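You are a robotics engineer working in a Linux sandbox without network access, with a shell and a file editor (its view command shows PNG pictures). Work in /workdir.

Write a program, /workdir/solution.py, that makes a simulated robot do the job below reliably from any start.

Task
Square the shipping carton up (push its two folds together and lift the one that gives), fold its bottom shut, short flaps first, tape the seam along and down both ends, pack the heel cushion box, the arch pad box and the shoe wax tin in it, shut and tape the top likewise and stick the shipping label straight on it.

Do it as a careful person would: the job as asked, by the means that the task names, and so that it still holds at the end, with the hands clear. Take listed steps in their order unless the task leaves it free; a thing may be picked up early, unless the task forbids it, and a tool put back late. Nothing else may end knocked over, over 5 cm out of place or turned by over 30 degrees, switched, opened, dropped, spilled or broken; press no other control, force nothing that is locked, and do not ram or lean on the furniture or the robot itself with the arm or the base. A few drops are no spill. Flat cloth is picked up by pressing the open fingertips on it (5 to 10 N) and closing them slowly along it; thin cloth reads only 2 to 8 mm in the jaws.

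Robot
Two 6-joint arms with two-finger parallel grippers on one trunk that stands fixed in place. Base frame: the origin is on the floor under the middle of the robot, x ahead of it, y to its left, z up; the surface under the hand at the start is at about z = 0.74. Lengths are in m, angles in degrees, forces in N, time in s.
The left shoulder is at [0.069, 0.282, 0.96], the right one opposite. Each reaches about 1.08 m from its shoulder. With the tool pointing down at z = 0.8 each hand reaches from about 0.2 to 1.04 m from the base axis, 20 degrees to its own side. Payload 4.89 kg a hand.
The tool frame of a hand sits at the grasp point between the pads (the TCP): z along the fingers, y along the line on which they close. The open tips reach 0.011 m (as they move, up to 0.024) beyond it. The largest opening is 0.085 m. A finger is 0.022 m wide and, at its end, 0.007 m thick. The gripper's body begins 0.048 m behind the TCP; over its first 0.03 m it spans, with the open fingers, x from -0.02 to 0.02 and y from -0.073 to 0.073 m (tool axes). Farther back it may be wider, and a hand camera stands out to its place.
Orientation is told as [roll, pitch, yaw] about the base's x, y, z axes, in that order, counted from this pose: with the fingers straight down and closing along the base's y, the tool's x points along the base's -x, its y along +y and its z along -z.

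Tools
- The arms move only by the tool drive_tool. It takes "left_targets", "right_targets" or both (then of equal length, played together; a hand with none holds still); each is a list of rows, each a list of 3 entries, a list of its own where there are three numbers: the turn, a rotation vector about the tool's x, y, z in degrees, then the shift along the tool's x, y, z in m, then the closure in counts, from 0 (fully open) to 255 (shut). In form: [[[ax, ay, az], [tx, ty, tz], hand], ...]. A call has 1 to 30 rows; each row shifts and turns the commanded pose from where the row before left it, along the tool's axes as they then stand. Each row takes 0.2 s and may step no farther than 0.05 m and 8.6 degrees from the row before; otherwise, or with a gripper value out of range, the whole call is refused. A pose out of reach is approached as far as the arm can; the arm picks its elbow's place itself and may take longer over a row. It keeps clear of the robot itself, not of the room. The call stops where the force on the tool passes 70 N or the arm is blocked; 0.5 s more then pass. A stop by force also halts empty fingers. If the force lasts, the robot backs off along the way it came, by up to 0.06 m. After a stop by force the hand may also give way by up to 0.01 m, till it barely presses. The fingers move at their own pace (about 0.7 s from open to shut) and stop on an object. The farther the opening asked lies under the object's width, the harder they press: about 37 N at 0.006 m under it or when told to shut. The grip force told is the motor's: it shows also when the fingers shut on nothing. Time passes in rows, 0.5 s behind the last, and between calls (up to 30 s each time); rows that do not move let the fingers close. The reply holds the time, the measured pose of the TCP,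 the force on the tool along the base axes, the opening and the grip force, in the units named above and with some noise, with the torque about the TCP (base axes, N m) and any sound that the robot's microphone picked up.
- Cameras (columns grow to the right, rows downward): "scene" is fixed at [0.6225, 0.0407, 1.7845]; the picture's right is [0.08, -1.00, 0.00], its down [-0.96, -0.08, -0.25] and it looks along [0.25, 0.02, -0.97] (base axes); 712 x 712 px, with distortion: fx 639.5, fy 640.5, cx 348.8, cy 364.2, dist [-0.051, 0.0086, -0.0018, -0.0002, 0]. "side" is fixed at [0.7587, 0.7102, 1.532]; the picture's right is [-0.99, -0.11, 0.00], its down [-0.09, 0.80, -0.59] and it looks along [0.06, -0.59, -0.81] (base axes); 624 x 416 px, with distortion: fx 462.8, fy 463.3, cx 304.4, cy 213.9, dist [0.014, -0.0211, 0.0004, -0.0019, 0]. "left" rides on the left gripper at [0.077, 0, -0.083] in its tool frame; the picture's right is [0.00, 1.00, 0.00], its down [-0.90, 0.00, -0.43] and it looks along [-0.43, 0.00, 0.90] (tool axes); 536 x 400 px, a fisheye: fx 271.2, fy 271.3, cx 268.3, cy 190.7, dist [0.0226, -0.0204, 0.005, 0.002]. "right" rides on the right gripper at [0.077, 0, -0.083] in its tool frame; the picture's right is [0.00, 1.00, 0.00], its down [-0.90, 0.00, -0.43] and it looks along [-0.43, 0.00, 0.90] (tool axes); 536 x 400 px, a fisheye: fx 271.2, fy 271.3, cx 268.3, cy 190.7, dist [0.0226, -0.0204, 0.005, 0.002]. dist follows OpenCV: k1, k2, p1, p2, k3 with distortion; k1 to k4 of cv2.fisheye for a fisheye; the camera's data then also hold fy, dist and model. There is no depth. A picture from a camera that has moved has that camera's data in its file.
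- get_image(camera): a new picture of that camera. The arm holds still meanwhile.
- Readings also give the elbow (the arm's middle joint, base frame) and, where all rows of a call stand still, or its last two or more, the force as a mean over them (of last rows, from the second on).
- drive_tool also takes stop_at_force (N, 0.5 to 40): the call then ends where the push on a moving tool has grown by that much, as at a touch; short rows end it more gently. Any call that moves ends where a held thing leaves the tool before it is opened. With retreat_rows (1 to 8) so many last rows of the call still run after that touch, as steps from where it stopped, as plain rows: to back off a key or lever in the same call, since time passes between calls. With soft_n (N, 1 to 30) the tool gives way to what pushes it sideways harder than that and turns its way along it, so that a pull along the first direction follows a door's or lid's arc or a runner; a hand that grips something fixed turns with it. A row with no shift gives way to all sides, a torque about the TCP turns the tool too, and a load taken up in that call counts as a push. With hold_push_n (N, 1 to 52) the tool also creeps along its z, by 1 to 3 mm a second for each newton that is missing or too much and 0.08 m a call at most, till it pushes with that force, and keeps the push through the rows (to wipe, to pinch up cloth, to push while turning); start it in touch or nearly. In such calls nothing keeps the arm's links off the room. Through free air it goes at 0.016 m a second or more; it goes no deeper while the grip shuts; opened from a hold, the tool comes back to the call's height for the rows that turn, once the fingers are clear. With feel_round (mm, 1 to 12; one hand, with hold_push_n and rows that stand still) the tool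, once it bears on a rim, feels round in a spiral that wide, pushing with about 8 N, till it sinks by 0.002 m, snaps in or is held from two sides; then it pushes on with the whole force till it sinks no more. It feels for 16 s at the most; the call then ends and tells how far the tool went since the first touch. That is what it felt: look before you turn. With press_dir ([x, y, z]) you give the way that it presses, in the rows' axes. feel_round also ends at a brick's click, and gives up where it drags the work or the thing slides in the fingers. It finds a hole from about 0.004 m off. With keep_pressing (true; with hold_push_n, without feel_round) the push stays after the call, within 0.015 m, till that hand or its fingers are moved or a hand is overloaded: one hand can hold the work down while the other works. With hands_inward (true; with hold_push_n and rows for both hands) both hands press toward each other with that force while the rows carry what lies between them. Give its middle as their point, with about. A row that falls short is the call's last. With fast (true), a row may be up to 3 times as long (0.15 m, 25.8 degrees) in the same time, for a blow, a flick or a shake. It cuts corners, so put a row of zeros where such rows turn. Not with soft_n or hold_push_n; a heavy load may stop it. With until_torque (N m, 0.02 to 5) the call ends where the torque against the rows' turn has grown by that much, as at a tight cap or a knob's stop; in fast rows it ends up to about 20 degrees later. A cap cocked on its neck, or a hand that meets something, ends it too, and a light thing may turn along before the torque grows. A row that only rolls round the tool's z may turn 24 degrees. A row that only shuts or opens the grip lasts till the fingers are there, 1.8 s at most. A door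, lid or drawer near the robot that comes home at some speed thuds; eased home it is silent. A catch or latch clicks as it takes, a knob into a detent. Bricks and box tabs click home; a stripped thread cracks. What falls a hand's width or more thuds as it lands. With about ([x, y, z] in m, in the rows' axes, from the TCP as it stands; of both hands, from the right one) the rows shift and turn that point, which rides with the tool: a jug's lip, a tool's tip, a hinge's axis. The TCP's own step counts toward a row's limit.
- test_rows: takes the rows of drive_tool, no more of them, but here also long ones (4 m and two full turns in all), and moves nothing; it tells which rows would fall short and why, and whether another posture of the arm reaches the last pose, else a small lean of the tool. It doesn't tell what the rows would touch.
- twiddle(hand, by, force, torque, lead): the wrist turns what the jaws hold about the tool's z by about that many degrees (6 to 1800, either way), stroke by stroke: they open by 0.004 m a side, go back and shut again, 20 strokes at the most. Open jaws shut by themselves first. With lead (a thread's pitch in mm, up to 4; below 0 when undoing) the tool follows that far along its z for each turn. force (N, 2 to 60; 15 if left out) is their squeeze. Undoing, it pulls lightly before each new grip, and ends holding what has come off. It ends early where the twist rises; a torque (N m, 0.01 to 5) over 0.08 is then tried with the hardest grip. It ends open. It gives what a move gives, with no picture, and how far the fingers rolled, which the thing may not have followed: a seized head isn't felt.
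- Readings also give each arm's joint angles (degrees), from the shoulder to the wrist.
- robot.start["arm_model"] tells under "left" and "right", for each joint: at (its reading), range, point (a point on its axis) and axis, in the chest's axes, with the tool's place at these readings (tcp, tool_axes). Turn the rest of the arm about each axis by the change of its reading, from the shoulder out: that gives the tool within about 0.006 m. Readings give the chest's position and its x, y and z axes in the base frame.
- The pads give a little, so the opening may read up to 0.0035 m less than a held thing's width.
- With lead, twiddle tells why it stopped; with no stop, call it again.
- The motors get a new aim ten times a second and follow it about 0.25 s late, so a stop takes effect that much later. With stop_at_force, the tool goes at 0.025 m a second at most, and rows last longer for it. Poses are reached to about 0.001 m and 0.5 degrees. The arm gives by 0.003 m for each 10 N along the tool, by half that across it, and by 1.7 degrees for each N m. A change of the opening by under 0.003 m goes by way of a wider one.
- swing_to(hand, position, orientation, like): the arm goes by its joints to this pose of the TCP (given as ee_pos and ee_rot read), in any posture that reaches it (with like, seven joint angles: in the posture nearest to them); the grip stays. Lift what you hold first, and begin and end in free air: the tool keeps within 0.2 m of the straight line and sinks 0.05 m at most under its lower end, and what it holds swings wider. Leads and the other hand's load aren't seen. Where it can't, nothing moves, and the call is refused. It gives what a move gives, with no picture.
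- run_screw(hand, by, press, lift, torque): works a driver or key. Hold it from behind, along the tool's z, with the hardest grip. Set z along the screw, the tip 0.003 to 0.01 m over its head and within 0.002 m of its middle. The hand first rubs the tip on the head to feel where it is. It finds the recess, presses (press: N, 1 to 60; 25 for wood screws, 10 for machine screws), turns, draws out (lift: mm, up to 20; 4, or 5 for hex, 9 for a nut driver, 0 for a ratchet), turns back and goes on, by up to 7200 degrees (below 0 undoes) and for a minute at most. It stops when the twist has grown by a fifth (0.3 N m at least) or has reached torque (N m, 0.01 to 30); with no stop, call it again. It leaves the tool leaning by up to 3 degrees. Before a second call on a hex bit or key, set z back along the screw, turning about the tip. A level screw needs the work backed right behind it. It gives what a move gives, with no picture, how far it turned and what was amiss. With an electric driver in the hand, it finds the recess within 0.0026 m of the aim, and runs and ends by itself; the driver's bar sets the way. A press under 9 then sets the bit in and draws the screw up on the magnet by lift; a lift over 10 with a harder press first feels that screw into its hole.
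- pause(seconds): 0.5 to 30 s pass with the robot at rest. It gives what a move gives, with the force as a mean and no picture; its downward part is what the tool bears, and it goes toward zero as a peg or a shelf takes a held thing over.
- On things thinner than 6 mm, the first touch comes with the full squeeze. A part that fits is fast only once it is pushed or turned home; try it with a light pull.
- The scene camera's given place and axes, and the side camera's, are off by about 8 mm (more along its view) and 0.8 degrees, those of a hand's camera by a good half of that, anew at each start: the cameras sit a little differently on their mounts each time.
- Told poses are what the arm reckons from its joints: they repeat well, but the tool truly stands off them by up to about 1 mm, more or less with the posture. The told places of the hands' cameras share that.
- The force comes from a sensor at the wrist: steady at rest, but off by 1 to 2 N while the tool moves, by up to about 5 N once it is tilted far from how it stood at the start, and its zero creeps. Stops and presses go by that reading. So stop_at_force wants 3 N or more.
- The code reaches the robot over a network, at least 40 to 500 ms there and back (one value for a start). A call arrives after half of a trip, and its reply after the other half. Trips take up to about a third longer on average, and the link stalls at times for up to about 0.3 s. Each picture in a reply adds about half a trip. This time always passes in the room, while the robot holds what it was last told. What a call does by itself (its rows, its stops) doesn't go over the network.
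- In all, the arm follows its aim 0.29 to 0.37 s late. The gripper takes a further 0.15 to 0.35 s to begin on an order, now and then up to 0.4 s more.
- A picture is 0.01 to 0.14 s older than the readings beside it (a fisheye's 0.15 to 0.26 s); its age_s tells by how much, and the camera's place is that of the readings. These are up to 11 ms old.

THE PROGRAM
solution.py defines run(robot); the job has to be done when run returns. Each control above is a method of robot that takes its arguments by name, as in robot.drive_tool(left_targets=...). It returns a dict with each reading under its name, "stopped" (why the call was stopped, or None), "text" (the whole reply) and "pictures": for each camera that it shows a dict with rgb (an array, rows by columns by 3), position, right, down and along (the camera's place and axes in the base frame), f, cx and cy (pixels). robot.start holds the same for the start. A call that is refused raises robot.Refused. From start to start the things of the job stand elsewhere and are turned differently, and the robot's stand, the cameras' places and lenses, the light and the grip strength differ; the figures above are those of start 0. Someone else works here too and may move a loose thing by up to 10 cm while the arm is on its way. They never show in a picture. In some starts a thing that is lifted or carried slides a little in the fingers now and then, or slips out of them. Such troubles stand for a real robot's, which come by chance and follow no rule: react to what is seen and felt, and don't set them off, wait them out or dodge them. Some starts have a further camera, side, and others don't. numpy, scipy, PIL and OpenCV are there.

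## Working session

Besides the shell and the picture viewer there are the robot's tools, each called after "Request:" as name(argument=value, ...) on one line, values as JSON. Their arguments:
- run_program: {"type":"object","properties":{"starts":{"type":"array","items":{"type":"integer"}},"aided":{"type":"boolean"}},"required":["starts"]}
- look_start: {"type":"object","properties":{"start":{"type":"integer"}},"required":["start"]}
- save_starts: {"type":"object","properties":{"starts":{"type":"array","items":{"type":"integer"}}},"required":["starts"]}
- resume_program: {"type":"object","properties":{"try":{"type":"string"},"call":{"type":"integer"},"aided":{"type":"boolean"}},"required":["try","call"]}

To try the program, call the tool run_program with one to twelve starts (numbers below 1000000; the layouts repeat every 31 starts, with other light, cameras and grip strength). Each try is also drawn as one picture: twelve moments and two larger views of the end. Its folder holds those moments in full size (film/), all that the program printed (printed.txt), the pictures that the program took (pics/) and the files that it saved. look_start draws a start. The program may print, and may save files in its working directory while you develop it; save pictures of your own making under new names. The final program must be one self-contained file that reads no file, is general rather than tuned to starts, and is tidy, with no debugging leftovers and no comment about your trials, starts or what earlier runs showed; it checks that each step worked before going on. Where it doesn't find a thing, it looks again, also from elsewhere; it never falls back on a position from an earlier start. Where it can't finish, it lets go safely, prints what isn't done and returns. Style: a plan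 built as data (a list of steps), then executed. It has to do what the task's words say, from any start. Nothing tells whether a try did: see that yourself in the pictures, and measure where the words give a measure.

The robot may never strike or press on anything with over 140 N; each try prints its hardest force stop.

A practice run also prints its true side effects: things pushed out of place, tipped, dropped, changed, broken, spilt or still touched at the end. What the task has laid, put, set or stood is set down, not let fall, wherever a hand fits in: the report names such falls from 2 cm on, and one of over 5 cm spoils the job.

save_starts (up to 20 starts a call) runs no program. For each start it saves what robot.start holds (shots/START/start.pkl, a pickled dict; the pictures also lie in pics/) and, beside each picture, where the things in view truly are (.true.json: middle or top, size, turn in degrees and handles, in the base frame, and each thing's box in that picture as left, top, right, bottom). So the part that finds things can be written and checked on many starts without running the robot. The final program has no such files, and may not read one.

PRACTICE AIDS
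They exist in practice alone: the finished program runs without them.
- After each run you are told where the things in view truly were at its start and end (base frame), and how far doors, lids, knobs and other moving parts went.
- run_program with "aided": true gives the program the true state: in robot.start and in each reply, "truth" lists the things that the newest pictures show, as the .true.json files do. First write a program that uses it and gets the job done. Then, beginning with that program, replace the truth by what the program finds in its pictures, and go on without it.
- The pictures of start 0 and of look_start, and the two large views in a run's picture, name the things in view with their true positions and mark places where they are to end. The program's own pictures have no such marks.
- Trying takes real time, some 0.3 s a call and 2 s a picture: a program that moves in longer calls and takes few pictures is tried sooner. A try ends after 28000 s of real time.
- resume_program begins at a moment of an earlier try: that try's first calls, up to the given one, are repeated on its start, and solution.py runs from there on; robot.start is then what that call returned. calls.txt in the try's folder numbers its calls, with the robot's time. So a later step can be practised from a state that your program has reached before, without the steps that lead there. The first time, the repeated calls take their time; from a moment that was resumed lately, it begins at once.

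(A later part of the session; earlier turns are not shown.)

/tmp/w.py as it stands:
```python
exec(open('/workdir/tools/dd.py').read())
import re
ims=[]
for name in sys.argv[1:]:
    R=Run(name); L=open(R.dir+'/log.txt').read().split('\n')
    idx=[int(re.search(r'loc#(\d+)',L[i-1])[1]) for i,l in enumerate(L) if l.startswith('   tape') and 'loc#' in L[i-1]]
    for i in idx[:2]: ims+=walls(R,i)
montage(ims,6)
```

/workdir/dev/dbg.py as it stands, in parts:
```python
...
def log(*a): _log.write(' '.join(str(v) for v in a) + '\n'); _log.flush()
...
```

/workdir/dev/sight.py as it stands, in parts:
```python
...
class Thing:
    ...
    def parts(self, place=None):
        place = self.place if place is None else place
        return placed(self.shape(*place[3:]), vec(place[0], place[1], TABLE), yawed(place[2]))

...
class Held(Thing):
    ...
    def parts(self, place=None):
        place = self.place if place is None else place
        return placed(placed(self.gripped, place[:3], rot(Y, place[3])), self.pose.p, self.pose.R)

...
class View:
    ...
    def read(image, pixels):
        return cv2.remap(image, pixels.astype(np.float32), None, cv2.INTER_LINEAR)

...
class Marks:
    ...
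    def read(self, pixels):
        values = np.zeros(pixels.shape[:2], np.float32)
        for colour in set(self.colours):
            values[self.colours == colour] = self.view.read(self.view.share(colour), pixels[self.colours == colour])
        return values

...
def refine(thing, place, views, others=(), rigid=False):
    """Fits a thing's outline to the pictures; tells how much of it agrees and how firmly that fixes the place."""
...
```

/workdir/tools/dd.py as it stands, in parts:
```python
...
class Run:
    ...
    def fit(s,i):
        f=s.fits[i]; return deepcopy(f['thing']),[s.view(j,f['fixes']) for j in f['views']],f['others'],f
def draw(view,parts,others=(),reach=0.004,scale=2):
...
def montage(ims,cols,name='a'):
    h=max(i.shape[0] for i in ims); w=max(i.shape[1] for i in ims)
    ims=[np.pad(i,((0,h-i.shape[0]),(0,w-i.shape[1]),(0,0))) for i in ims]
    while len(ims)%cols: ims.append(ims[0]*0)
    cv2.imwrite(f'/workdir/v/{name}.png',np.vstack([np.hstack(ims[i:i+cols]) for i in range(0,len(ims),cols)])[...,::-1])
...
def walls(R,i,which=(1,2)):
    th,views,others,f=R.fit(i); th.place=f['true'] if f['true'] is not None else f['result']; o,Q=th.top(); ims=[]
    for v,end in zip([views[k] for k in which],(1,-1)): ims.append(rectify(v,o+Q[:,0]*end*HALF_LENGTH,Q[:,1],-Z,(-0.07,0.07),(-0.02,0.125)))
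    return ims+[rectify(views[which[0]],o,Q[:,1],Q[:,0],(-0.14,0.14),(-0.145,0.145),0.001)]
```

```bash
cd /workdir && cat > tools/brief.sh <<'E'
#!/bin/bash
# brief.sh RUN: the unusual lines of each log
for d in /workdir/runs/$1*; do echo "### $(basename $d)"; grep -a "FAILURE\|BAD\|NOTFOUND\|PRINT\|held thing\|Traceback\|Error\|^   tape\|passed\|blocked\|thud\|reach" $d/log.txt | cut -c1-${W:-200}; done
E
chmod +x tools/brief.sh; tools/brief.sh 033; python3 /tmp/w.py 033_start22 033_start33 033_start37 033_start24
```

```text
### 033_start22
 21  40.8 make_room:1276[3] |l 752 221 791 F2.3 0.7 -2.4 o51.5 |r 752 -82 791 F1.6 -0.2 -2.0 o51.8 STOP in row 3 (left hand): the held thing left the tool; 
 67 136.3 carry:1377[8] |l 737 183 886 F2.9 1.4 -1.6 o50.4 |r 737 -94 887 F0.4 -0.8 0.3 o50.4 STOP in row 7 (right hand): the held thing left the tool;
FAILURE the tape does not cover the seam [('check_tape', 1622)]
   tape |45 41 -17 |38 42 -22 |33 45 -21 |30 46 -17 |26 48 -6 |22 47 8 |34 46 23 |- - 0 |- - -0 |- 50 - |- 48 - |- - 1 |- - 0 |- - 0 |- - -0 |- - - |- - 0 |- - -0 |- - - |- - 0 |- - -0
PRINT Trouble while trying to check the bottom tape: the tape does not cover the seam.
   tape |44 41 -17 |39 42 -22 |34 43 -21 |30 47 -17 |27 47 -6 |22 47 10 |34 46 23 |- - 22 |- - 18 |- 49 - |- 50 -
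240 479.9 carry:1377[8] |l 740 178 836 F3.6 2.0 -1.4 o50.0 |r 740 -96 836 F0.3 -0.6 -0.5 o50.4 STOP in row 6 (right hand): the held thing left the tool;
   tape |45 41 -19 |36 44 -18 |30 46 -8 |28 47 10 |22 49 16 |20 49 14 |17 47 11 |- - 50 |- - 45 |- 51 - |- 50 -
PRINT The carton is packed, taped and labelled.
### 033_start24
 21  38.0 make_room:1276[3] |l 796 368 792 F1.3 1.7 -3.6 o52.4 |r 796 65 791 F1.9 -1.3 -3.2 o52.1 STOP in row 3 (right hand): the held thing left the tool;
FAILURE the carton does not stay square [('set_square', 1334), ('require', 1925), ('require', 26)]
PRINT Trouble while trying to set the carton square: the carton does not stay square.
 89 166.1 carry:1377[8] |l 738 294 887 F3.2 -0.8 -0.6 o50.0 |r 736 16 888 F4.0 4.3 -2.9 o50.0 STOP in row 7 (right hand): the held thing left the tool;
   tape |43 40 -16 |36 41 -21 |30 45 -20 |27 47 -14 |24 49 -3 |20 49 12 |- 48 24 |- - 21 |- - 22 |- 51 - |- 49 -
197 367.0 carry:1377[8] |l 740 296 836 F2.9 -0.4 0.1 o50.3 |r 738 17 834 F2.9 3.1 -2.8 o50.3 STOP in row 7 (left hand): the held thing left the tool; 
211 391.6 carry:1377[8] |l 741 291 810 F3.4 -0.1 -0.3 o50.3 |r 743 20 812 F3.1 1.6 -2.8 o50.3 STOP in row 5 (right hand): the held thing left the tool;
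   loc#48 carton 729.5 167.0 46.8 86.8 96.0 0.2 270.0 | sh 0.90 fm 144 n 500 fits 4 cpu 0.6 | err -0.5 2.5 -0.6 -1.1 30.0 0.5 ftf=-1 lbf=90 ltf=66 lw=88 rbf=90 rtf=66 z792 tilt90 BAD
   loc#49 carton 729.7 168.2 47.1 86.8 96.0 0.2 270.0 | sh 0.88 fm 55 n 233 fits 1 cpu 0.1 | err -0.3 3.7 -0.3 -1.1 30.0 0.5 bbf=90 fbf=90 ftf=-1 lbf=90 ltf=66 lw=88 rtf=66 z792 tilt90 BAD
   tape |43 38 -18 |33 41 -20 |29 45 -17 |23 46 -9 |21 47 3 |23 48 15 |- 48 26 |- - 24 |- - 28 |- 53 - |- 50 -
PRINT The carton is packed, taped and labelled.
### 033_start33
   tape |47 41 -18 |46 43 -21 |43 45 -18 |42 47 -12 |40 47 1 |35 47 15 |31 46 30 |- - 25 |- - 23 |- 46 - |- 43 -
187 385.9 carry:1377[8] |l 627 115 809 F0.1 -0.2 1.2 o50.4 |r 838 -59 809 F0.8 -0.6 0.7 o50.0 STOP in row 6 (left hand): the held thing left the tool; 
   tape |47 42 -20 |44 44 -16 |43 47 -1 |42 49 15 |39 48 22 |39 49 16 |33 47 15 |- - 48 |- - 47 |- 48 - |- 47 -
PRINT The carton is packed, taped and labelled.
### 033_start37
 21  34.4 make_room:1276[3] |l 765 75 788 F-1.7 -0.1 1.6 o51.6 |r 764 -225 788 F-0.6 -0.5 0.8 o66.8 STOP in row 3 (left hand): the held thing left the tool; 
   tape |46 42 -17 |42 43 -21 |36 45 -19 |34 46 -13 |37 47 -1 |35 46 14 |37 47 27 |- - 29 |- - 22 |- 47 - |- 47 -
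187 347.1 carry:1377[8] |l 740 69 807 F-1.7 0.0 -0.2 o50.0 |r 739 -208 805 F1.1 0.8 -3.3 o50.0 STOP in row 7 (left hand): the held thing left the tool; 
   loc#45 carton 736.4 -68.1 48.9 88.9 96.0 0.2 270.0 | sh 0.91 fm 167 n 526 fits 4 cpu 0.6 | err 1.4 0.4 -0.2 -0.1 29.9 0.8 bbf=90 ftf=-1 lbf=90 ltf=67 lw=89 rtf=66 z792 tilt90 BAD
   loc#46 carton 736.5 -68.6 49.3 88.9 96.0 0.2 270.0 | sh 0.95 fm 75 n 263 fits 1 cpu 0.1 | err 1.5 -0.1 0.1 -0.1 29.9 0.8 bbf=90 fbf=90 ftf=-1 ltf=67 lw=89 rbf=90 rtf=66 z792 tilt90 BAD
   tape |46 43 -18 |41 44 -15 |35 46 -2 |36 47 13 |33 48 18 |30 48 15 |33 46 13 |- - 54 |- - 49 |- 53 - |- 51 -
PRINT The carton is packed, taped and labelled.
```

View /workdir/v/a.png

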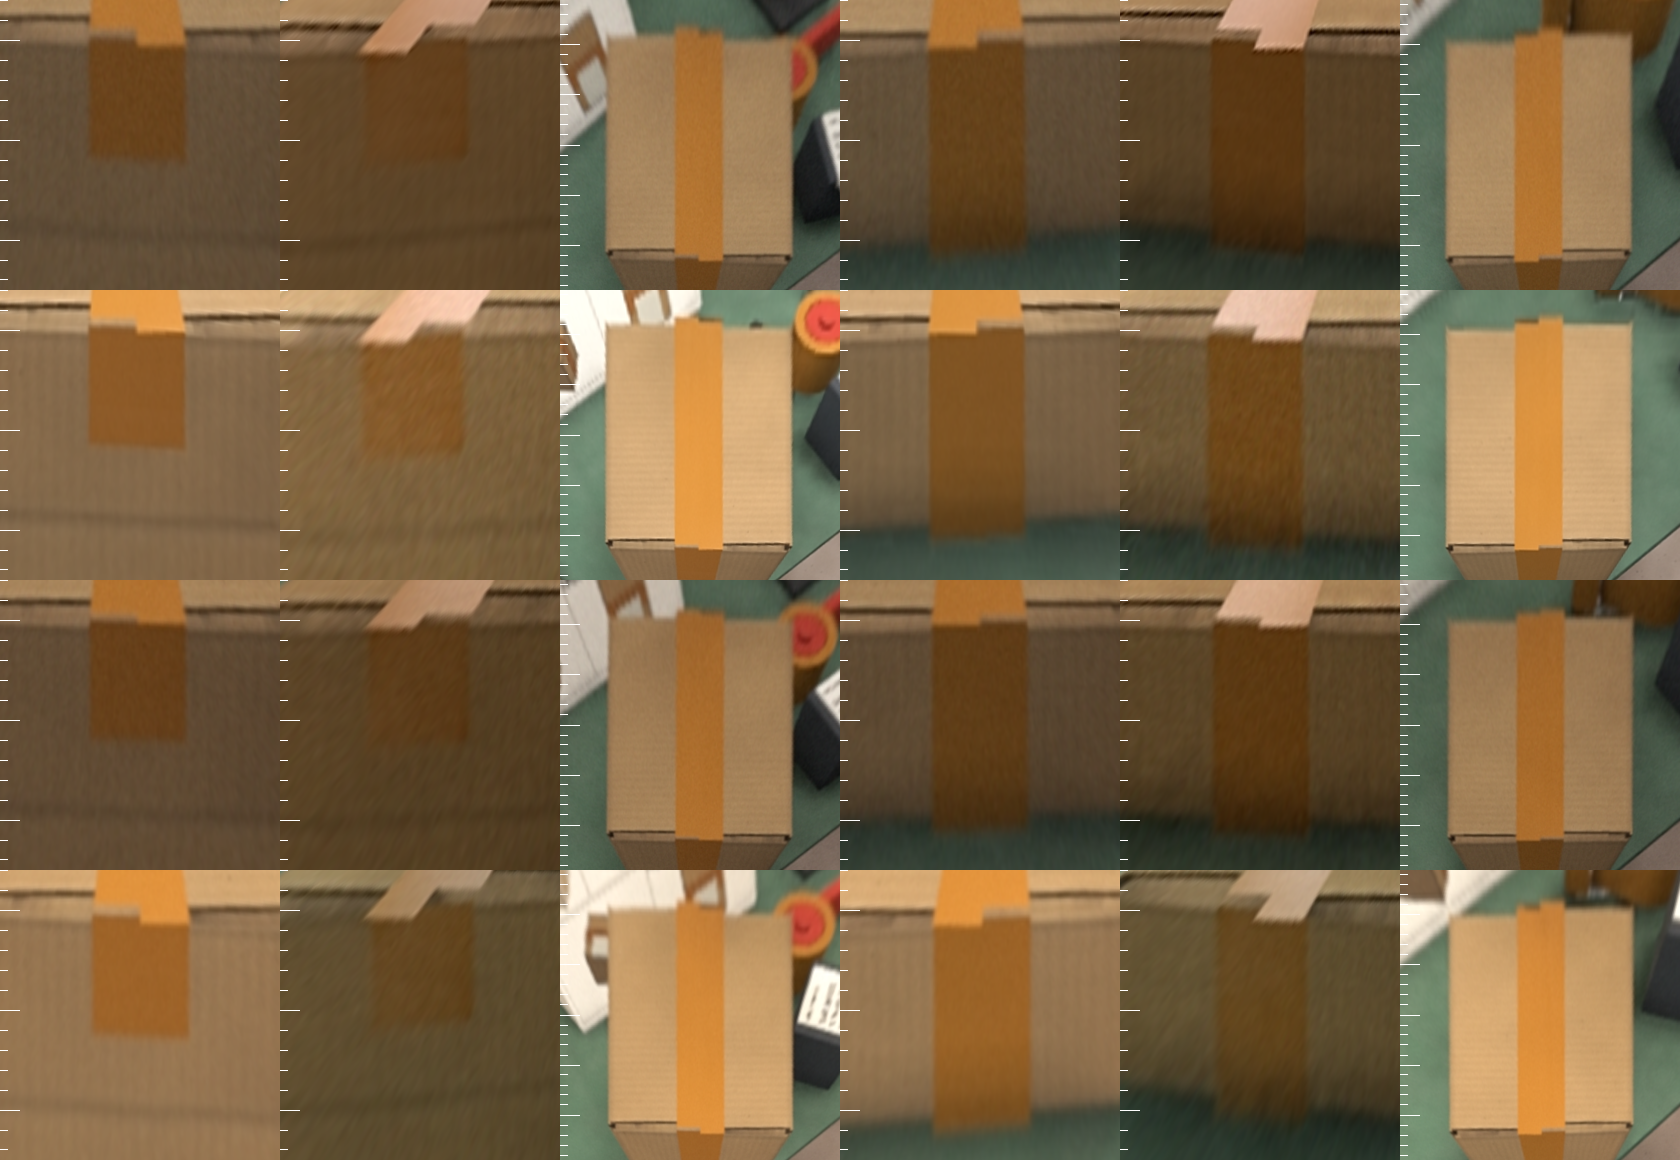

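```bash
cd /workdir && awk '/== step 8/{f=1} /== step 11/{f=0} f' runs/033_start22/log.txt | cut -c1-175 | grep -av "loc#\|/tr\[" ; awk '/== step 19/{f=1} /== step 20/{f=0} f' runs/033_start22/log.txt | cut -c1-175 | grep -av "loc#\|/tr\["; echo; awk '/== step 1 /{f=1} /== step 5/{f=0} f' runs/033_start24/log.txt | cut -c1-185
```

```text
== step 8 tape the bottom after call 117 rss 328
118 236.0 take:1458/tr/ap[21] |r 919 -353 847 F1.0 0.3 0.4 o55.1 T-0.07 0.14 0.01 g0
122 239.1 take:1460[2] |r 918 -349 808 F0.0 0.8 1.0 o55.1 T-0.15 -0.02 -0.02 g0
123 241.9 take:1461[2] |r 917 -333 768 F1.3 -0.7 0.9 o55.1 T-0.16 0.12 0.05 g0
124 244.2 take:1462/gr[1] |r 917 -333 770 F0.7 1.5 4.3 o22.0 T-0.26 -0.01 0.03 g24
125 245.9 take:1472[4] |r 907 -333 838 F0.7 1.0 -3.5 o22.0 T-0.40 -0.01 0.03 g24
   HELD#21 tape gun 0.8 0.9 0.1 -0.8 share 1.00 firm 7 seen 22
128 249.2 tape:1555/tr/ap[4] |l 680 93 1056 F0.2 1.0 1.7 o85.3
132 254.6 tape:1557[9] |l 679 93 951 F2.2 -1.2 15.5 o68.4
   HELD#23 tape gun 2.4 -0.7 1.7 -5.9 share 1.00 firm 3 seen 23
136 264.6 tape:1563[4] |r 875 -80 1057 F1.0 -0.9 -1.9 o22.0 T-0.21 0.26 0.16 g24
137 266.3 tape:1569[4] |r 866 -72 1057 F2.3 -2.8 -0.7 o22.0 T-0.55 0.06 0.14 g24
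138 267.7 tape:1569[3] |r 865 -71 1058 F3.4 -2.3 -0.6 o22.0 T-0.76 -0.04 0.05 g24
139 269.2 tape:1569[3] |r 864 -71 1058 F3.3 -3.6 -1.4 o22.0 T-0.66 -0.23 0.07 g24
140 275.0 tape:1572[25] |r 796 -12 1125 F2.3 -2.0 9.4 o22.0 T-0.24 0.23 0.23 g24 heard: rip
141 277.9 tape:1575[10] |r 731 44 1125 F0.5 -1.2 7.3 o22.0 T-0.42 0.21 0.04 g24 heard: rip
142 279.8 tape:1580[2] |l 652 116 982 F0.6 1.0 0.9 o85.3
144 285.1 tape:1583[5] |l 777 108 959 F0.2 0.4 10.2 o0.0
145 286.6 tape:1584[3] |l 777 108 959 F-1.1 1.0 16.3 o0.0
146 288.0 tape:1584[3] |l 778 108 959 F-1.3 1.1 18.3 o0.0
147 295.0 tape:1586[30] |r 516 232 988 F0.8 -0.9 3.2 o22.0 T-0.60 0.27 0.13 g23 heard: rip, rip, rip, rip, rip
148 296.4 tape:1586[3] |r 511 236 982 F1.2 -0.8 2.5 o22.0 T-0.56 0.18 0.15 g24
149 299.9 tape:1588[13] |r 498 247 956 F-3.8 3.4 -0.4 o22.0 T-0.08 0.61 0.00 g23 heard: rip
150 301.9 tape:1590[6] |r 498 247 928 F-3.3 2.0 -1.2 o22.0 T-0.04 0.51 0.05 g24 heard: rip
151 306.4 tape:1593[18] |r 548 204 1033 F1.2 -1.0 -1.8 o22.7 T-0.05 0.48 0.17 g24
152 308.5 tape:1593[6] |r 565 190 1047 F-1.3 1.8 -2.3 o22.3 T0.28 0.86 0.10 g24 heard: snap
153 310.5 tape:1596[6] |l 778 109 1009 F1.7 0.2 -0.3 o0.0 |r 543 209 1047 F0.4 -0.6 -1.4 o22.3 T-0.11 0.49 0.05 g24
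== step 9 put the gun back after call 153 rss 328
   HELD#24 tape gun 6.9 0.9 1.9 -8.0 share 1.00 firm 7 seen 21
158 323.0 put_back:1516[5] |r 917 -340 789 F0.6 0.2 -3.3 o22.0
159 325.3 set_down:1501[12] |r 918 -340 769 F0.8 0.5 -1.8 o22.0 STOP in row 8 (right hand): the force on the tool changed
160 326.9 set_down:1508/gr[1] |r 918 -340 769 F0.6 0.6 0.3 o54.7
161 328.4 put_back:1521[3] |r 918 -374 845 F0.2 -0.2 0.3 o54.7
== step 10 check the bottom tape after call 161 rss 328
FAILURE the tape does not cover the seam [('check_tape', 1622)]
   tape |45 41 -17 |38 42 -22 |33 45 -21 |30 46 -17 |26 48 -6 |22 47 8 |34 46 23 |- - 0 |- - -0 |- 50 - |- 48 - |- - 1 |- - 0 |- - 0 |- - -0 |- - - |- - 0 |- - -0 |- - - |- - 
PRINT Trouble while trying to check the bottom tape: the tape does not cover the seam.
178 351.5 recover:1745/tr/fi[8] |l 676 199 1149 F1.4 0.7 0.8 o85.3 |r 716 -110 1151 F0.9 0.1 1.0 o85.3
== step 8 tape the bottom after call 182 rss 347
183 360.6 take:1458/tr/ap[23] |r 919 -357 848 F0.8 0.5 0.1 o55.1 T-0.09 0.10 0.03 g0
187 363.9 take:1460[3] |r 918 -349 810 F1.1 0.2 0.7 o55.1 T-0.06 0.14 0.03 g0
188 366.8 take:1461[2] |r 917 -333 770 F0.8 0.6 0.9 o55.1 T-0.11 0.10 0.02 g0
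189 369.1 take:1462/gr[1] |r 917 -332 770 F1.2 0.7 1.1 o22.0 T-0.24 0.14 0.09 g24
190 370.7 take:1472[4] |r 907 -333 839 F1.3 0.9 -3.6 o22.0 T-0.39 0.07 0.02 g24
   HELD#31 tape gun 0.4 1.2 0.1 -0.8 share 1.00 firm 7 seen 22
193 374.2 tape:1555/tr/ap[5] |l 681 89 1057 F0.2 1.7 1.2 o85.3
197 378.8 tape:1557[9] |l 680 90 952 F0.6 1.0 17.0 o67.7
   HELD#33 tape gun 0.3 -0.3 1.2 -1.2 share 1.00 firm 3 seen 22
201 388.8 tape:1563[4] |r 884 -78 1057 F0.5 -0.8 -2.0 o22.0 T-0.23 0.23 0.09 g24
202 390.4 tape:1569[4] |r 874 -71 1057 F1.6 -1.0 -1.0 o22.0 T-0.46 0.24 0.13 g23
203 391.9 tape:1569[3] |r 872 -69 1058 F3.6 -3.1 -2.3 o22.0 T-0.55 -0.16 0.19 g24
204 393.4 tape:1569[3] |r 870 -68 1058 F4.6 -4.1 -1.3 o22.0 T-0.74 -0.25 0.18 g23 heard: rip
205 399.2 tape:1572[25] |r 800 -11 1123 F1.6 -1.1 6.3 o22.0 T-0.21 0.25 0.15 g23 heard: rip, rip
206 402.1 tape:1575[10] |r 735 42 1122 F1.2 -1.5 6.7 o22.0 T-0.38 0.13 0.12 g24 heard: rip
207 404.0 tape:1580[2] |l 654 111 982 F0.2 1.1 0.8 o85.3
209 409.3 tape:1583[5] |l 779 108 959 F1.2 0.7 9.9 o0.0
210 410.8 tape:1584[3] |l 779 108 959 F-0.5 1.2 15.6 o0.0
211 412.2 tape:1584[3] |l 779 108 959 F-0.8 1.1 17.7 o0.0
212 419.1 tape:1586[30] |r 515 222 988 F0.1 -0.4 2.2 o22.0 T-0.57 0.18 0.00 g24 heard: rip, rip, rip, rip
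213 420.5 tape:1586[3] |r 510 226 982 F0.3 -1.0 2.6 o22.0 T-0.63 0.14 0.04 g23 heard: rip
214 424.0 tape:1588[13] |r 497 236 960 F-6.4 5.7 5.6 o22.3 T-0.80 -0.15 0.19 g24
215 426.0 tape:1590[6] |r 498 236 929 F-1.2 1.8 -0.3 o22.0 T-0.19 0.60 0.08 g24 heard: rip
216 430.5 tape:1593[18] |r 549 194 1033 F0.8 -1.8 -1.7 o22.7 T-0.10 0.44 0.22 g24 heard: rip
217 432.6 tape:1593[6] |r 566 180 1047 F0.6 -0.4 -2.0 o22.7 T-0.10 0.40 0.06 g24
218 434.2 tape:1593[4] |r 576 172 1053 F-1.6 0.6 -2.4 o22.7 T0.07 0.77 0.10 g24 heard: snap
219 436.3 tape:1596[6] |l 779 108 1009 F1.4 0.6 -0.5 o0.0 |r 554 191 1053 F1.1 -1.1 -1.8 o22.7 T-0.11 0.41 0.18 g24
== step 9 put the gun back after call 219 rss 347
   HELD#34 tape gun 0.3 1.3 1.3 -0.7 share 1.00 firm 7 seen 22
224 448.6 put_back:1516[5] |r 918 -333 792 F0.9 0.7 -3.4 o22.0
225 450.9 set_down:1501[12] |r 918 -333 770 F1.0 0.3 -1.4 o22.0 STOP in row 8 (right hand): the force on the tool changed
226 452.5 set_down:1508/gr[1] |r 918 -333 770 F1.0 1.2 0.2 o54.7
227 454.0 put_back:1521[3] |r 918 -357 849 F1.1 0.1 0.8 o54.7
== step 10 check the bottom tape after call 227 rss 347
   tape |44 41 -17 |39 42 -22 |34 43 -21 |30 47 -17 |27 47 -6 |22 47 10 |34 46 23 |- - 22 |- - 18 |- 49 - |- 50 -
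== step 19 tape the top after call 365 rss 347
366 710.4 take:1458/tr/ap[24] |r 918 -356 848 F0.4 1.1 0.2 o55.1 T-0.17 0.04 -0.01 g0
370 713.6 take:1460[2] |r 918 -349 809 F1.1 0.6 0.8 o55.1 T-0.10 0.14 0.01 g0
371 716.4 take:1461[2] |r 917 -333 769 F0.9 0.8 1.7 o55.1 T-0.14 0.10 0.02 g0
372 717.9 take:1462/gr[1] |r 918 -333 770 F1.3 1.4 2.7 o22.0 T-0.27 0.07 0.01 g24
373 719.5 take:1472[4] |r 908 -333 839 F1.3 1.0 -3.9 o22.0 T-0.38 0.10 0.02 g24
   HELD#60 tape gun 1.2 1.1 0.1 -0.5 share 1.00 firm 6 seen 21
376 723.0 tape:1555/tr/ap[5] |l 686 82 970 F1.0 1.9 1.3 o85.0
380 727.6 tape:1557[9] |l 686 83 863 F1.0 0.2 13.6 o68.0
   HELD#62 tape gun 0.8 -0.3 0.5 -1.8 share 1.00 firm 3 seen 22
384 737.7 tape:1563[4] |r 884 -92 967 F0.6 -0.3 -1.8 o22.0 T-0.24 0.23 0.06 g23
385 739.4 tape:1569[4] |r 876 -84 968 F0.6 -0.6 -1.8 o22.0 T-0.25 0.25 0.09 g24
386 740.9 tape:1569[3] |r 873 -82 968 F3.6 -2.5 -2.0 o22.0 T-0.52 -0.17 0.18 g24
387 742.3 tape:1569[3] |r 872 -81 968 F4.1 -2.9 -1.0 o22.0 T-0.69 -0.16 0.19 g23 heard: rip
388 748.2 tape:1572[25] |r 804 -22 1034 F0.2 -1.9 7.8 o22.0 T-0.25 0.25 0.03 g25 heard: rip, rip
389 751.0 tape:1575[10] |r 740 34 1034 F1.1 -1.2 8.3 o22.0 T-0.44 0.17 0.05 g23 heard: rip
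390 753.0 tape:1580[2] |l 660 106 894 F0.9 1.6 0.5 o85.3
392 758.3 tape:1583[5] |l 785 98 870 F-0.4 1.9 6.9 o0.0
393 759.7 tape:1584[3] |l 785 98 870 F-1.8 2.0 14.1 o0.0
394 761.2 tape:1584[3] |l 785 98 870 F-3.2 2.3 18.1 o0.0
395 768.0 tape:1586[30] |r 525 221 898 F0.6 -0.4 1.9 o22.0 T-0.51 0.19 0.07 g24 heard: rip, rip, rip, rip
396 769.5 tape:1586[3] |r 520 225 892 F0.6 -0.6 2.4 o22.0 T-0.50 0.21 0.05 g24
397 772.9 tape:1588[13] |r 508 236 868 F-5.9 3.9 -0.8 o22.0 T-0.05 0.57 -0.05 g24 heard: rip
398 775.0 tape:1590[6] |r 508 236 840 F-3.9 2.3 -0.4 o22.0 T-0.11 0.57 0.09 g23 heard: rip
399 779.5 tape:1593[18] |r 557 194 943 F0.9 -0.2 -0.8 o22.7 T-0.19 0.57 0.07 g24 heard: rip, snap, rip
400 781.7 tape:1596[7] |l 785 98 921 F1.5 0.7 -0.9 o0.0 |r 536 213 943 F0.9 -0.2 -2.2 o22.7 T-0.05 0.38 0.05 g24

== step 1 make room at the folds of the carton after call 13 rss 205
 14  29.5 make_room:1272/tr/ap[24] |l 848 319 860 F0.0 0.1 -0.1 o52.4 |r 777 27 860 F-0.2 -0.3 0.3 o52.4
   loc#6 carton 812.9 172.1 -13.6 2.4 0.0 0.0 0.0 | sh 0.93 fm 103 n 320 fits 1 cpu 0.1
 19  32.7 make_room:1274[2] |l 848 319 785 F0.1 0.6 0.4 o52.4 |r 778 26 785 F0.0 -1.0 0.3 o52.4
 20  36.8 make_room:1275[16] |l 797 364 769 F0.8 -4.7 10.2 o53.2 |r 797 64 773 F1.4 -7.0 15.1 o54.3
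 21  38.0 make_room:1276[3] |l 796 368 792 F1.3 1.7 -3.6 o52.4 |r 796 65 791 F1.9 -1.3 -3.2 o52.1 STOP in row 3 (right hand): the held thing left the tool;
 22  39.2 make_room:1276[2] |l 794 364 864 F0.8 0.8 -1.0 o52.4 |r 792 67 865 F0.6 -0.2 -0.1 o52.1
 23  44.1 make_room:1278/tr/fi[19] |l 654 294 1019 F1.0 0.7 0.5 o85.1 |r 699 86 1021 F0.6 0.4 0.1 o85.1
   loc#7 carton 796.4 214.2 0.1 2.4 0.0 0.0 0.0 | sh 0.99 fm 202 n 548 fits 1 cpu 0.2
== step 2 push the folds together and lift one after call 27 rss 244
 28  51.3 open_up:1293/tr/ap[19] |l 794 428 875 F0.9 0.1 -0.1 o52.4 |r 794 -3 878 F0.0 -0.1 0.4 o52.4
   loc#8 carton 796.8 213.7 0.0 2.4 0.0 0.0 0.0 | sh 0.92 fm 99 n 311 fits 1 cpu 0.2
 33  54.4 open_up:1296[2] |l 795 428 785 F-0.3 0.8 -0.4 o52.4 |r 795 -3 788 F0.1 -0.2 0.1 o52.1
 34  57.1 open_up:1300[10] |l 796 424 766 F0.7 9.1 -0.7 o52.4 |r 795 2 798 F-0.5 -8.5 -0.3 o52.4
 35  59.2 open_up:1301[7] |l 796 424 766 F0.8 33.1 -0.7 o52.4 |r 797 4 795 F-0.5 -34.4 4.5 o52.4
 36  64.0 open_up:1302[16] |l 796 424 765 F1.4 7.2 -2.1 o52.4 |r 792 108 923 F-1.9 -5.4 6.1 o55.7
 37  67.6 open_up:1303[0] |l 796 424 765 F1.6 6.6 -1.9 o52.4 |r 792 108 922 F-2.0 -4.9 6.0 o55.7
 38  70.0 open_up:1304[8] |l 796 428 796 F0.4 0.0 -0.3 o52.4 |r 792 11 851 F-0.5 -0.5 0.8 o52.4
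 39  75.0 open_up:1307/tr/fi[19] |l 655 296 1042 F1.1 -0.2 0.0 o85.1 |r 701 88 1043 F0.7 0.1 -0.2 o85.1
   loc#9 carton 805.0 220.4 2.0 18.4 0.0 0.0 0.0 | sh 0.99 fm 160 n 489 fits 8 cpu 1.2 | err -0.0 0.9 -0.0 0.3 0.0 0.0 lw=18 z742 tilt0
== step 3 set the carton square after call 43 rss 244
      choose [15, 35] 0.018
 44  83.4 set_square:1324/tr/ap[19] |l 597 282 808 F0.0 -0.1 1.5 o0.0 |r 796 2 874 F-1.0 -1.1 0.9 o0.0
   loc#10 carton 805.4 220.0 2.0 18.4 0.0 0.0 0.0 | sh 0.74 fm 105 n 472 fits 4 cpu 0.9 | err 0.4 0.5 -0.1 0.3 0.0 0.0 lw=18 z742 tilt0
 49  87.5 set_square:1325[4] |l 678 285 777 F-1.0 0.5 0.4 o0.0 |r 796 6 805 F-1.4 -0.9 1.0 o0.0
 50  89.0 set_square:1327[4] |l 678 285 766 F-0.1 0.4 3.6 o0.0
 51  93.1 set_square:1328[16] |r 786 282 888 F-0.5 -1.1 1.3 o0.0
 52 101.7 set_square:1329[0] |l 678 285 766 F-0.4 0.1 3.9 o0.0 |r 786 282 888 F-0.8 -1.0 1.6 o0.0
 53 104.2 set_square:1330[9] |r 792 85 911 F-0.9 -0.3 0.6 o0.0
 54 105.6 set_square:1331[3] |l 597 282 808 F-0.4 0.3 0.0 o0.0 |r 792 76 942 F-1.0 -0.8 0.9 o0.0
 55 110.7 set_square:1333/tr/fi[19] |l 662 368 1103 F0.4 -0.1 0.1 o85.1 |r 706 160 1106 F0.8 0.0 -0.1 o84.7
   loc#11 carton 811.5 292.4 -4.0 71.1 0.0 0.0 0.0 | sh 0.89 fm 152 n 558 fits 8 cpu 1.3 | err 0.5 0.4 0.1 0.4 0.0 0.0 lbf=1 lw=71 z742 tilt0
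FAILURE the carton does not stay square [('set_square', 1334), ('require', 1925), ('require', 26)]
PRINT Trouble while trying to set the carton square: the carton does not stay square.
 61 117.2 recover:1745/tr/fi[6] |l 754 441 1100 F1.3 -0.5 -0.1 o85.1 |r 657 238 1102 F-0.4 -0.8 0.4 o84.7
   loc#12 carton 811.7 292.5 -4.0 71.0 0.0 0.0 0.0 | sh 0.87 fm 150 n 507 fits 8 cpu 1.2 | err 0.7 0.5 0.1 0.3 0.0 0.0 lbf=1 lw=71 z742 tilt0
== step 3 set the carton square after call 65 rss 244
      choose [30, 25] 0.013
 66 124.9 set_square:1324/tr/ap[16] |l 607 320 808 F0.1 0.4 1.0 o0.0 |r 786 133 990 F-1.0 -0.6 1.3 o0.0
   loc#13 carton 812.0 293.1 -4.3 71.0 0.0 0.0 0.0 | sh 0.86 fm 80 n 366 fits 1 cpu 0.2 | err 1.0 1.1 -0.2 0.3 0.0 0.0 lbf=1 lw=71 z742 tilt0
 71 128.2 set_square:1325[4] |l 688 315 777 F-0.4 0.1 1.0 o0.0 |r 786 137 920 F-0.8 -1.1 1.2 o0.0
 72 129.7 set_square:1327[4] |l 688 315 766 F-0.4 0.7 5.7 o0.0
 73 132.5 set_square:1328[10] |r 799 295 885 F0.3 -0.2 1.6 o0.0
 74 141.1 set_square:1329[0] |l 688 315 766 F-0.1 0.0 6.6 o0.0 |r 799 295 885 F-0.4 -0.2 0.9 o0.0
 75 143.6 set_square:1330[9] |r 784 103 914 F-1.0 -0.6 1.1 o0.0
 76 144.9 set_square:1331[3] |l 608 322 808 F0.3 0.4 1.1 o0.0 |r 783 94 943 F-0.9 -0.8 0.7 o0.0
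 77 149.5 set_square:1333/tr/fi[16] |l 755 454 1104 F1.2 0.5 0.0 o85.1 |r 658 252 1106 F0.0 -0.8 0.2 o85.1
   loc#14 carton 812.9 310.4 -4.1 82.7 0.0 0.0 0.0 | sh 0.90 fm 144 n 501 fits 8 cpu 1.3 | err 0.4 0.4 -0.0 0.4 0.0 0.0 bbf=-1 lbf=1 lw=82 z742 tilt0
== step 4 stand it bottom up after call 81 rss 245
 82 157.1 carry:1371/tr/ap[15] |l 819 475 842 F2.5 -1.0 0.3 o50.0 |r 795 145 845 F1.0 1.3 -0.2 o50.0
   loc#15 carton 812.6 311.0 -4.3 82.7 0.0 0.0 0.0 | sh 0.83 fm 92 n 323 fits 1 cpu 0.2 | err 0.1 1.0 -0.2 0.4 0.0 0.0 bbf=-1 lbf=1 lw=82 z742 tilt0
 87 160.6 carry:1373[5] |l 817 446 842 F4.3 15.0 -0.6 o50.7 |r 797 175 846 F-1.5 -14.7 2.3 o51.1
 88 164.2 carry:1376[14] |l 738 290 903 F3.5 15.1 -1.2 o50.7 |r 738 19 904 F3.9 -10.7 -3.9 o50.7
 89 166.1 carry:1377[8] |l 738 294 887 F3.2 -0.8 -0.6 o50.0 |r 736 16 888 F4.0 4.3 -2.9 o50.0 STOP in row 7 (right hand): the held thing left the tool;
 90 167.0 carry:1377[1] |l 740 316 885 F3.4 -0.6 -0.3 o50.0 |r 741 -6 883 F4.0 4.9 -2.7 o50.0
 91 170.1 carry:1378/tr/fi[10] |l 680 304 1150 F1.2 -0.4 0.2 o85.1 |r 722 -4 1149 F0.9 0.3 0.0 o85.1
   loc#16 carton 728.1 155.3 -1.8 90.9 1.8 0.3 90.0 | sh 0.75 fm 134 n 617 fits 10 cpu 2.4 | err 1.1 0.8 -0.2 -0.4 1.1 0.8 bbf=-1 lbf=1 lw=91 z881 tilt90
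```

```bash
cd /workdir && grep -a "HELD.*gun" runs/033*/log.txt | cut -c6-100; grep -an "loc#2[5-9]" runs/033_start22/log.txt | cut -c1-100; cat > /tmp/w2.py <<'E'
exec(open('/workdir/tools/dd.py').read())
R=Run('033_start22'); ims=walls(R,25)
for i in (21,23,24,33):
    th,views,others,f=R.fit(i); v=views[0]; fit=refine(th,th.place,views); ims.append(draw(v,th.parts(fit.place),scale=1)[100:390,130:410])
montage(ims,4)
E
python3 /tmp/w2.py
```

```text
033_start22/log.txt:   HELD#21 tape gun 0.8 0.9 0.1 -0.8 share 1.00 firm 7 seen 22
033_start22/log.txt:   HELD#23 tape gun 2.4 -0.7 1.7 -5.9 share 1.00 firm 3 seen 23
033_start22/log.txt:   HELD#24 tape gun 6.9 0.9 1.9 -8.0 share 1.00 firm 7 seen 21
033_start22/log.txt:   HELD#31 tape gun 0.4 1.2 0.1 -0.8 share 1.00 firm 7 seen 22
033_start22/log.txt:   HELD#33 tape gun 0.3 -0.3 1.2 -1.2 share 1.00 firm 3 seen 22
033_start22/log.txt:   HELD#34 tape gun 0.3 1.3 1.3 -0.7 share 1.00 firm 7 seen 22
033_start22/log.txt:   HELD#60 tape gun 1.2 1.1 0.1 -0.5 share 1.00 firm 6 seen 21
033_start22/log.txt:   HELD#62 tape gun 0.8 -0.3 0.5 -1.8 share 1.00 firm 3 seen 22
033_start22/log.txt:   HELD#63 tape gun 2.2 1.3 2.1 -4.9 share 1.00 firm 7 seen 22
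033_start24/log.txt:   HELD#24 tape gun 2.0 0.8 0.4 0.1 share 1.00 firm 7 seen 21
033_start24/log.txt:   HELD#26 tape gun 1.6 2.2 0.5 -0.5 share 1.00 firm 3 seen 20
033_start24/log.txt:   HELD#27 tape gun 3.8 0.6 2.1 -2.8 share 1.00 firm 7 seen 21
033_start24/log.txt:   HELD#52 tape gun 2.3 0.4 0.9 0.1 share 1.00 firm 7 seen 21
033_start24/log.txt:   HELD#54 tape gun 2.0 2.0 1.0 -0.1 share 1.00 firm 3 seen 20
033_start24/log.txt:   HELD#55 tape gun 2.6 0.8 1.3 -0.4 share 1.00 firm 7 seen 21
033_start33/log.txt:   HELD#19 tape gun 2.0 -0.2 0.3 -0.5 share 1.00 firm 8 seen 24
033_start33/log.txt:   HELD#21 tape gun 1.0 -1.5 1.9 -1.0 share 1.00 firm 3 seen 24
033_start33/log.txt:   HELD#22 tape gun 2.2 -0.2 1.9 -0.6 share 1.00 firm 9 seen 25
033_start33/log.txt:   HELD#47 tape gun 1.9 -0.2 0.4 -0.5 share 1.00 firm 8 seen 24
033_start33/log.txt:   HELD#49 tape gun 0.8 -1.2 1.3 -1.5 share 1.00 firm 4 seen 24
033_start33/log.txt:   HELD#50 tape gun 2.0 -0.3 1.4 -0.2 share 1.00 firm 8 seen 24
033_start37/log.txt:   HELD#21 tape gun 0.9 -0.4 0.0 -0.6 share 1.00 firm 6 seen 22
033_start37/log.txt:   HELD#23 tape gun 3.7 -0.8 1.6 -3.3 share 1.00 firm 3 seen 23
033_start37/log.txt:   HELD#24 tape gun 4.5 -0.7 2.8 -5.7 share 1.00 firm 8 seen 23
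033_start37/log.txt:   HELD#49 tape gun 1.3 -0.5 -0.1 -0.7 share 1.00 firm 7 seen 23
033_start37/log.txt:   HELD#51 tape gun 1.0 -0.6 0.8 -1.1 share 1.00 firm 3 seen 22
033_start37/log.txt:   HELD#52 tape gun 2.0 0.1 0.8 -2.0 share 1.00 firm 7 seen 23
121:   loc#25 carton 729.6 49.0 51.2 88.8 89.6 87.6 90.0 | sh 0.81 fm 95 n 436 fits 4 cpu 0.7 | err 
123:   loc#26 carton 729.3 49.0 51.2 89.2 89.3 86.2 90.0 | sh 0.85 fm 110 n 512 fits 4 cpu 0.7 | err
125:   loc#27 carton 729.9 49.1 51.1 88.0 89.3 87.1 90.0 | sh 0.87 fm 127 n 485 fits 4 cpu 0.7 | err
130:   loc#28 carton 729.5 48.7 50.8 89.3 88.3 85.5 90.0 | sh 0.79 fm 135 n 505 fits 4 cpu 0.7 | err
```

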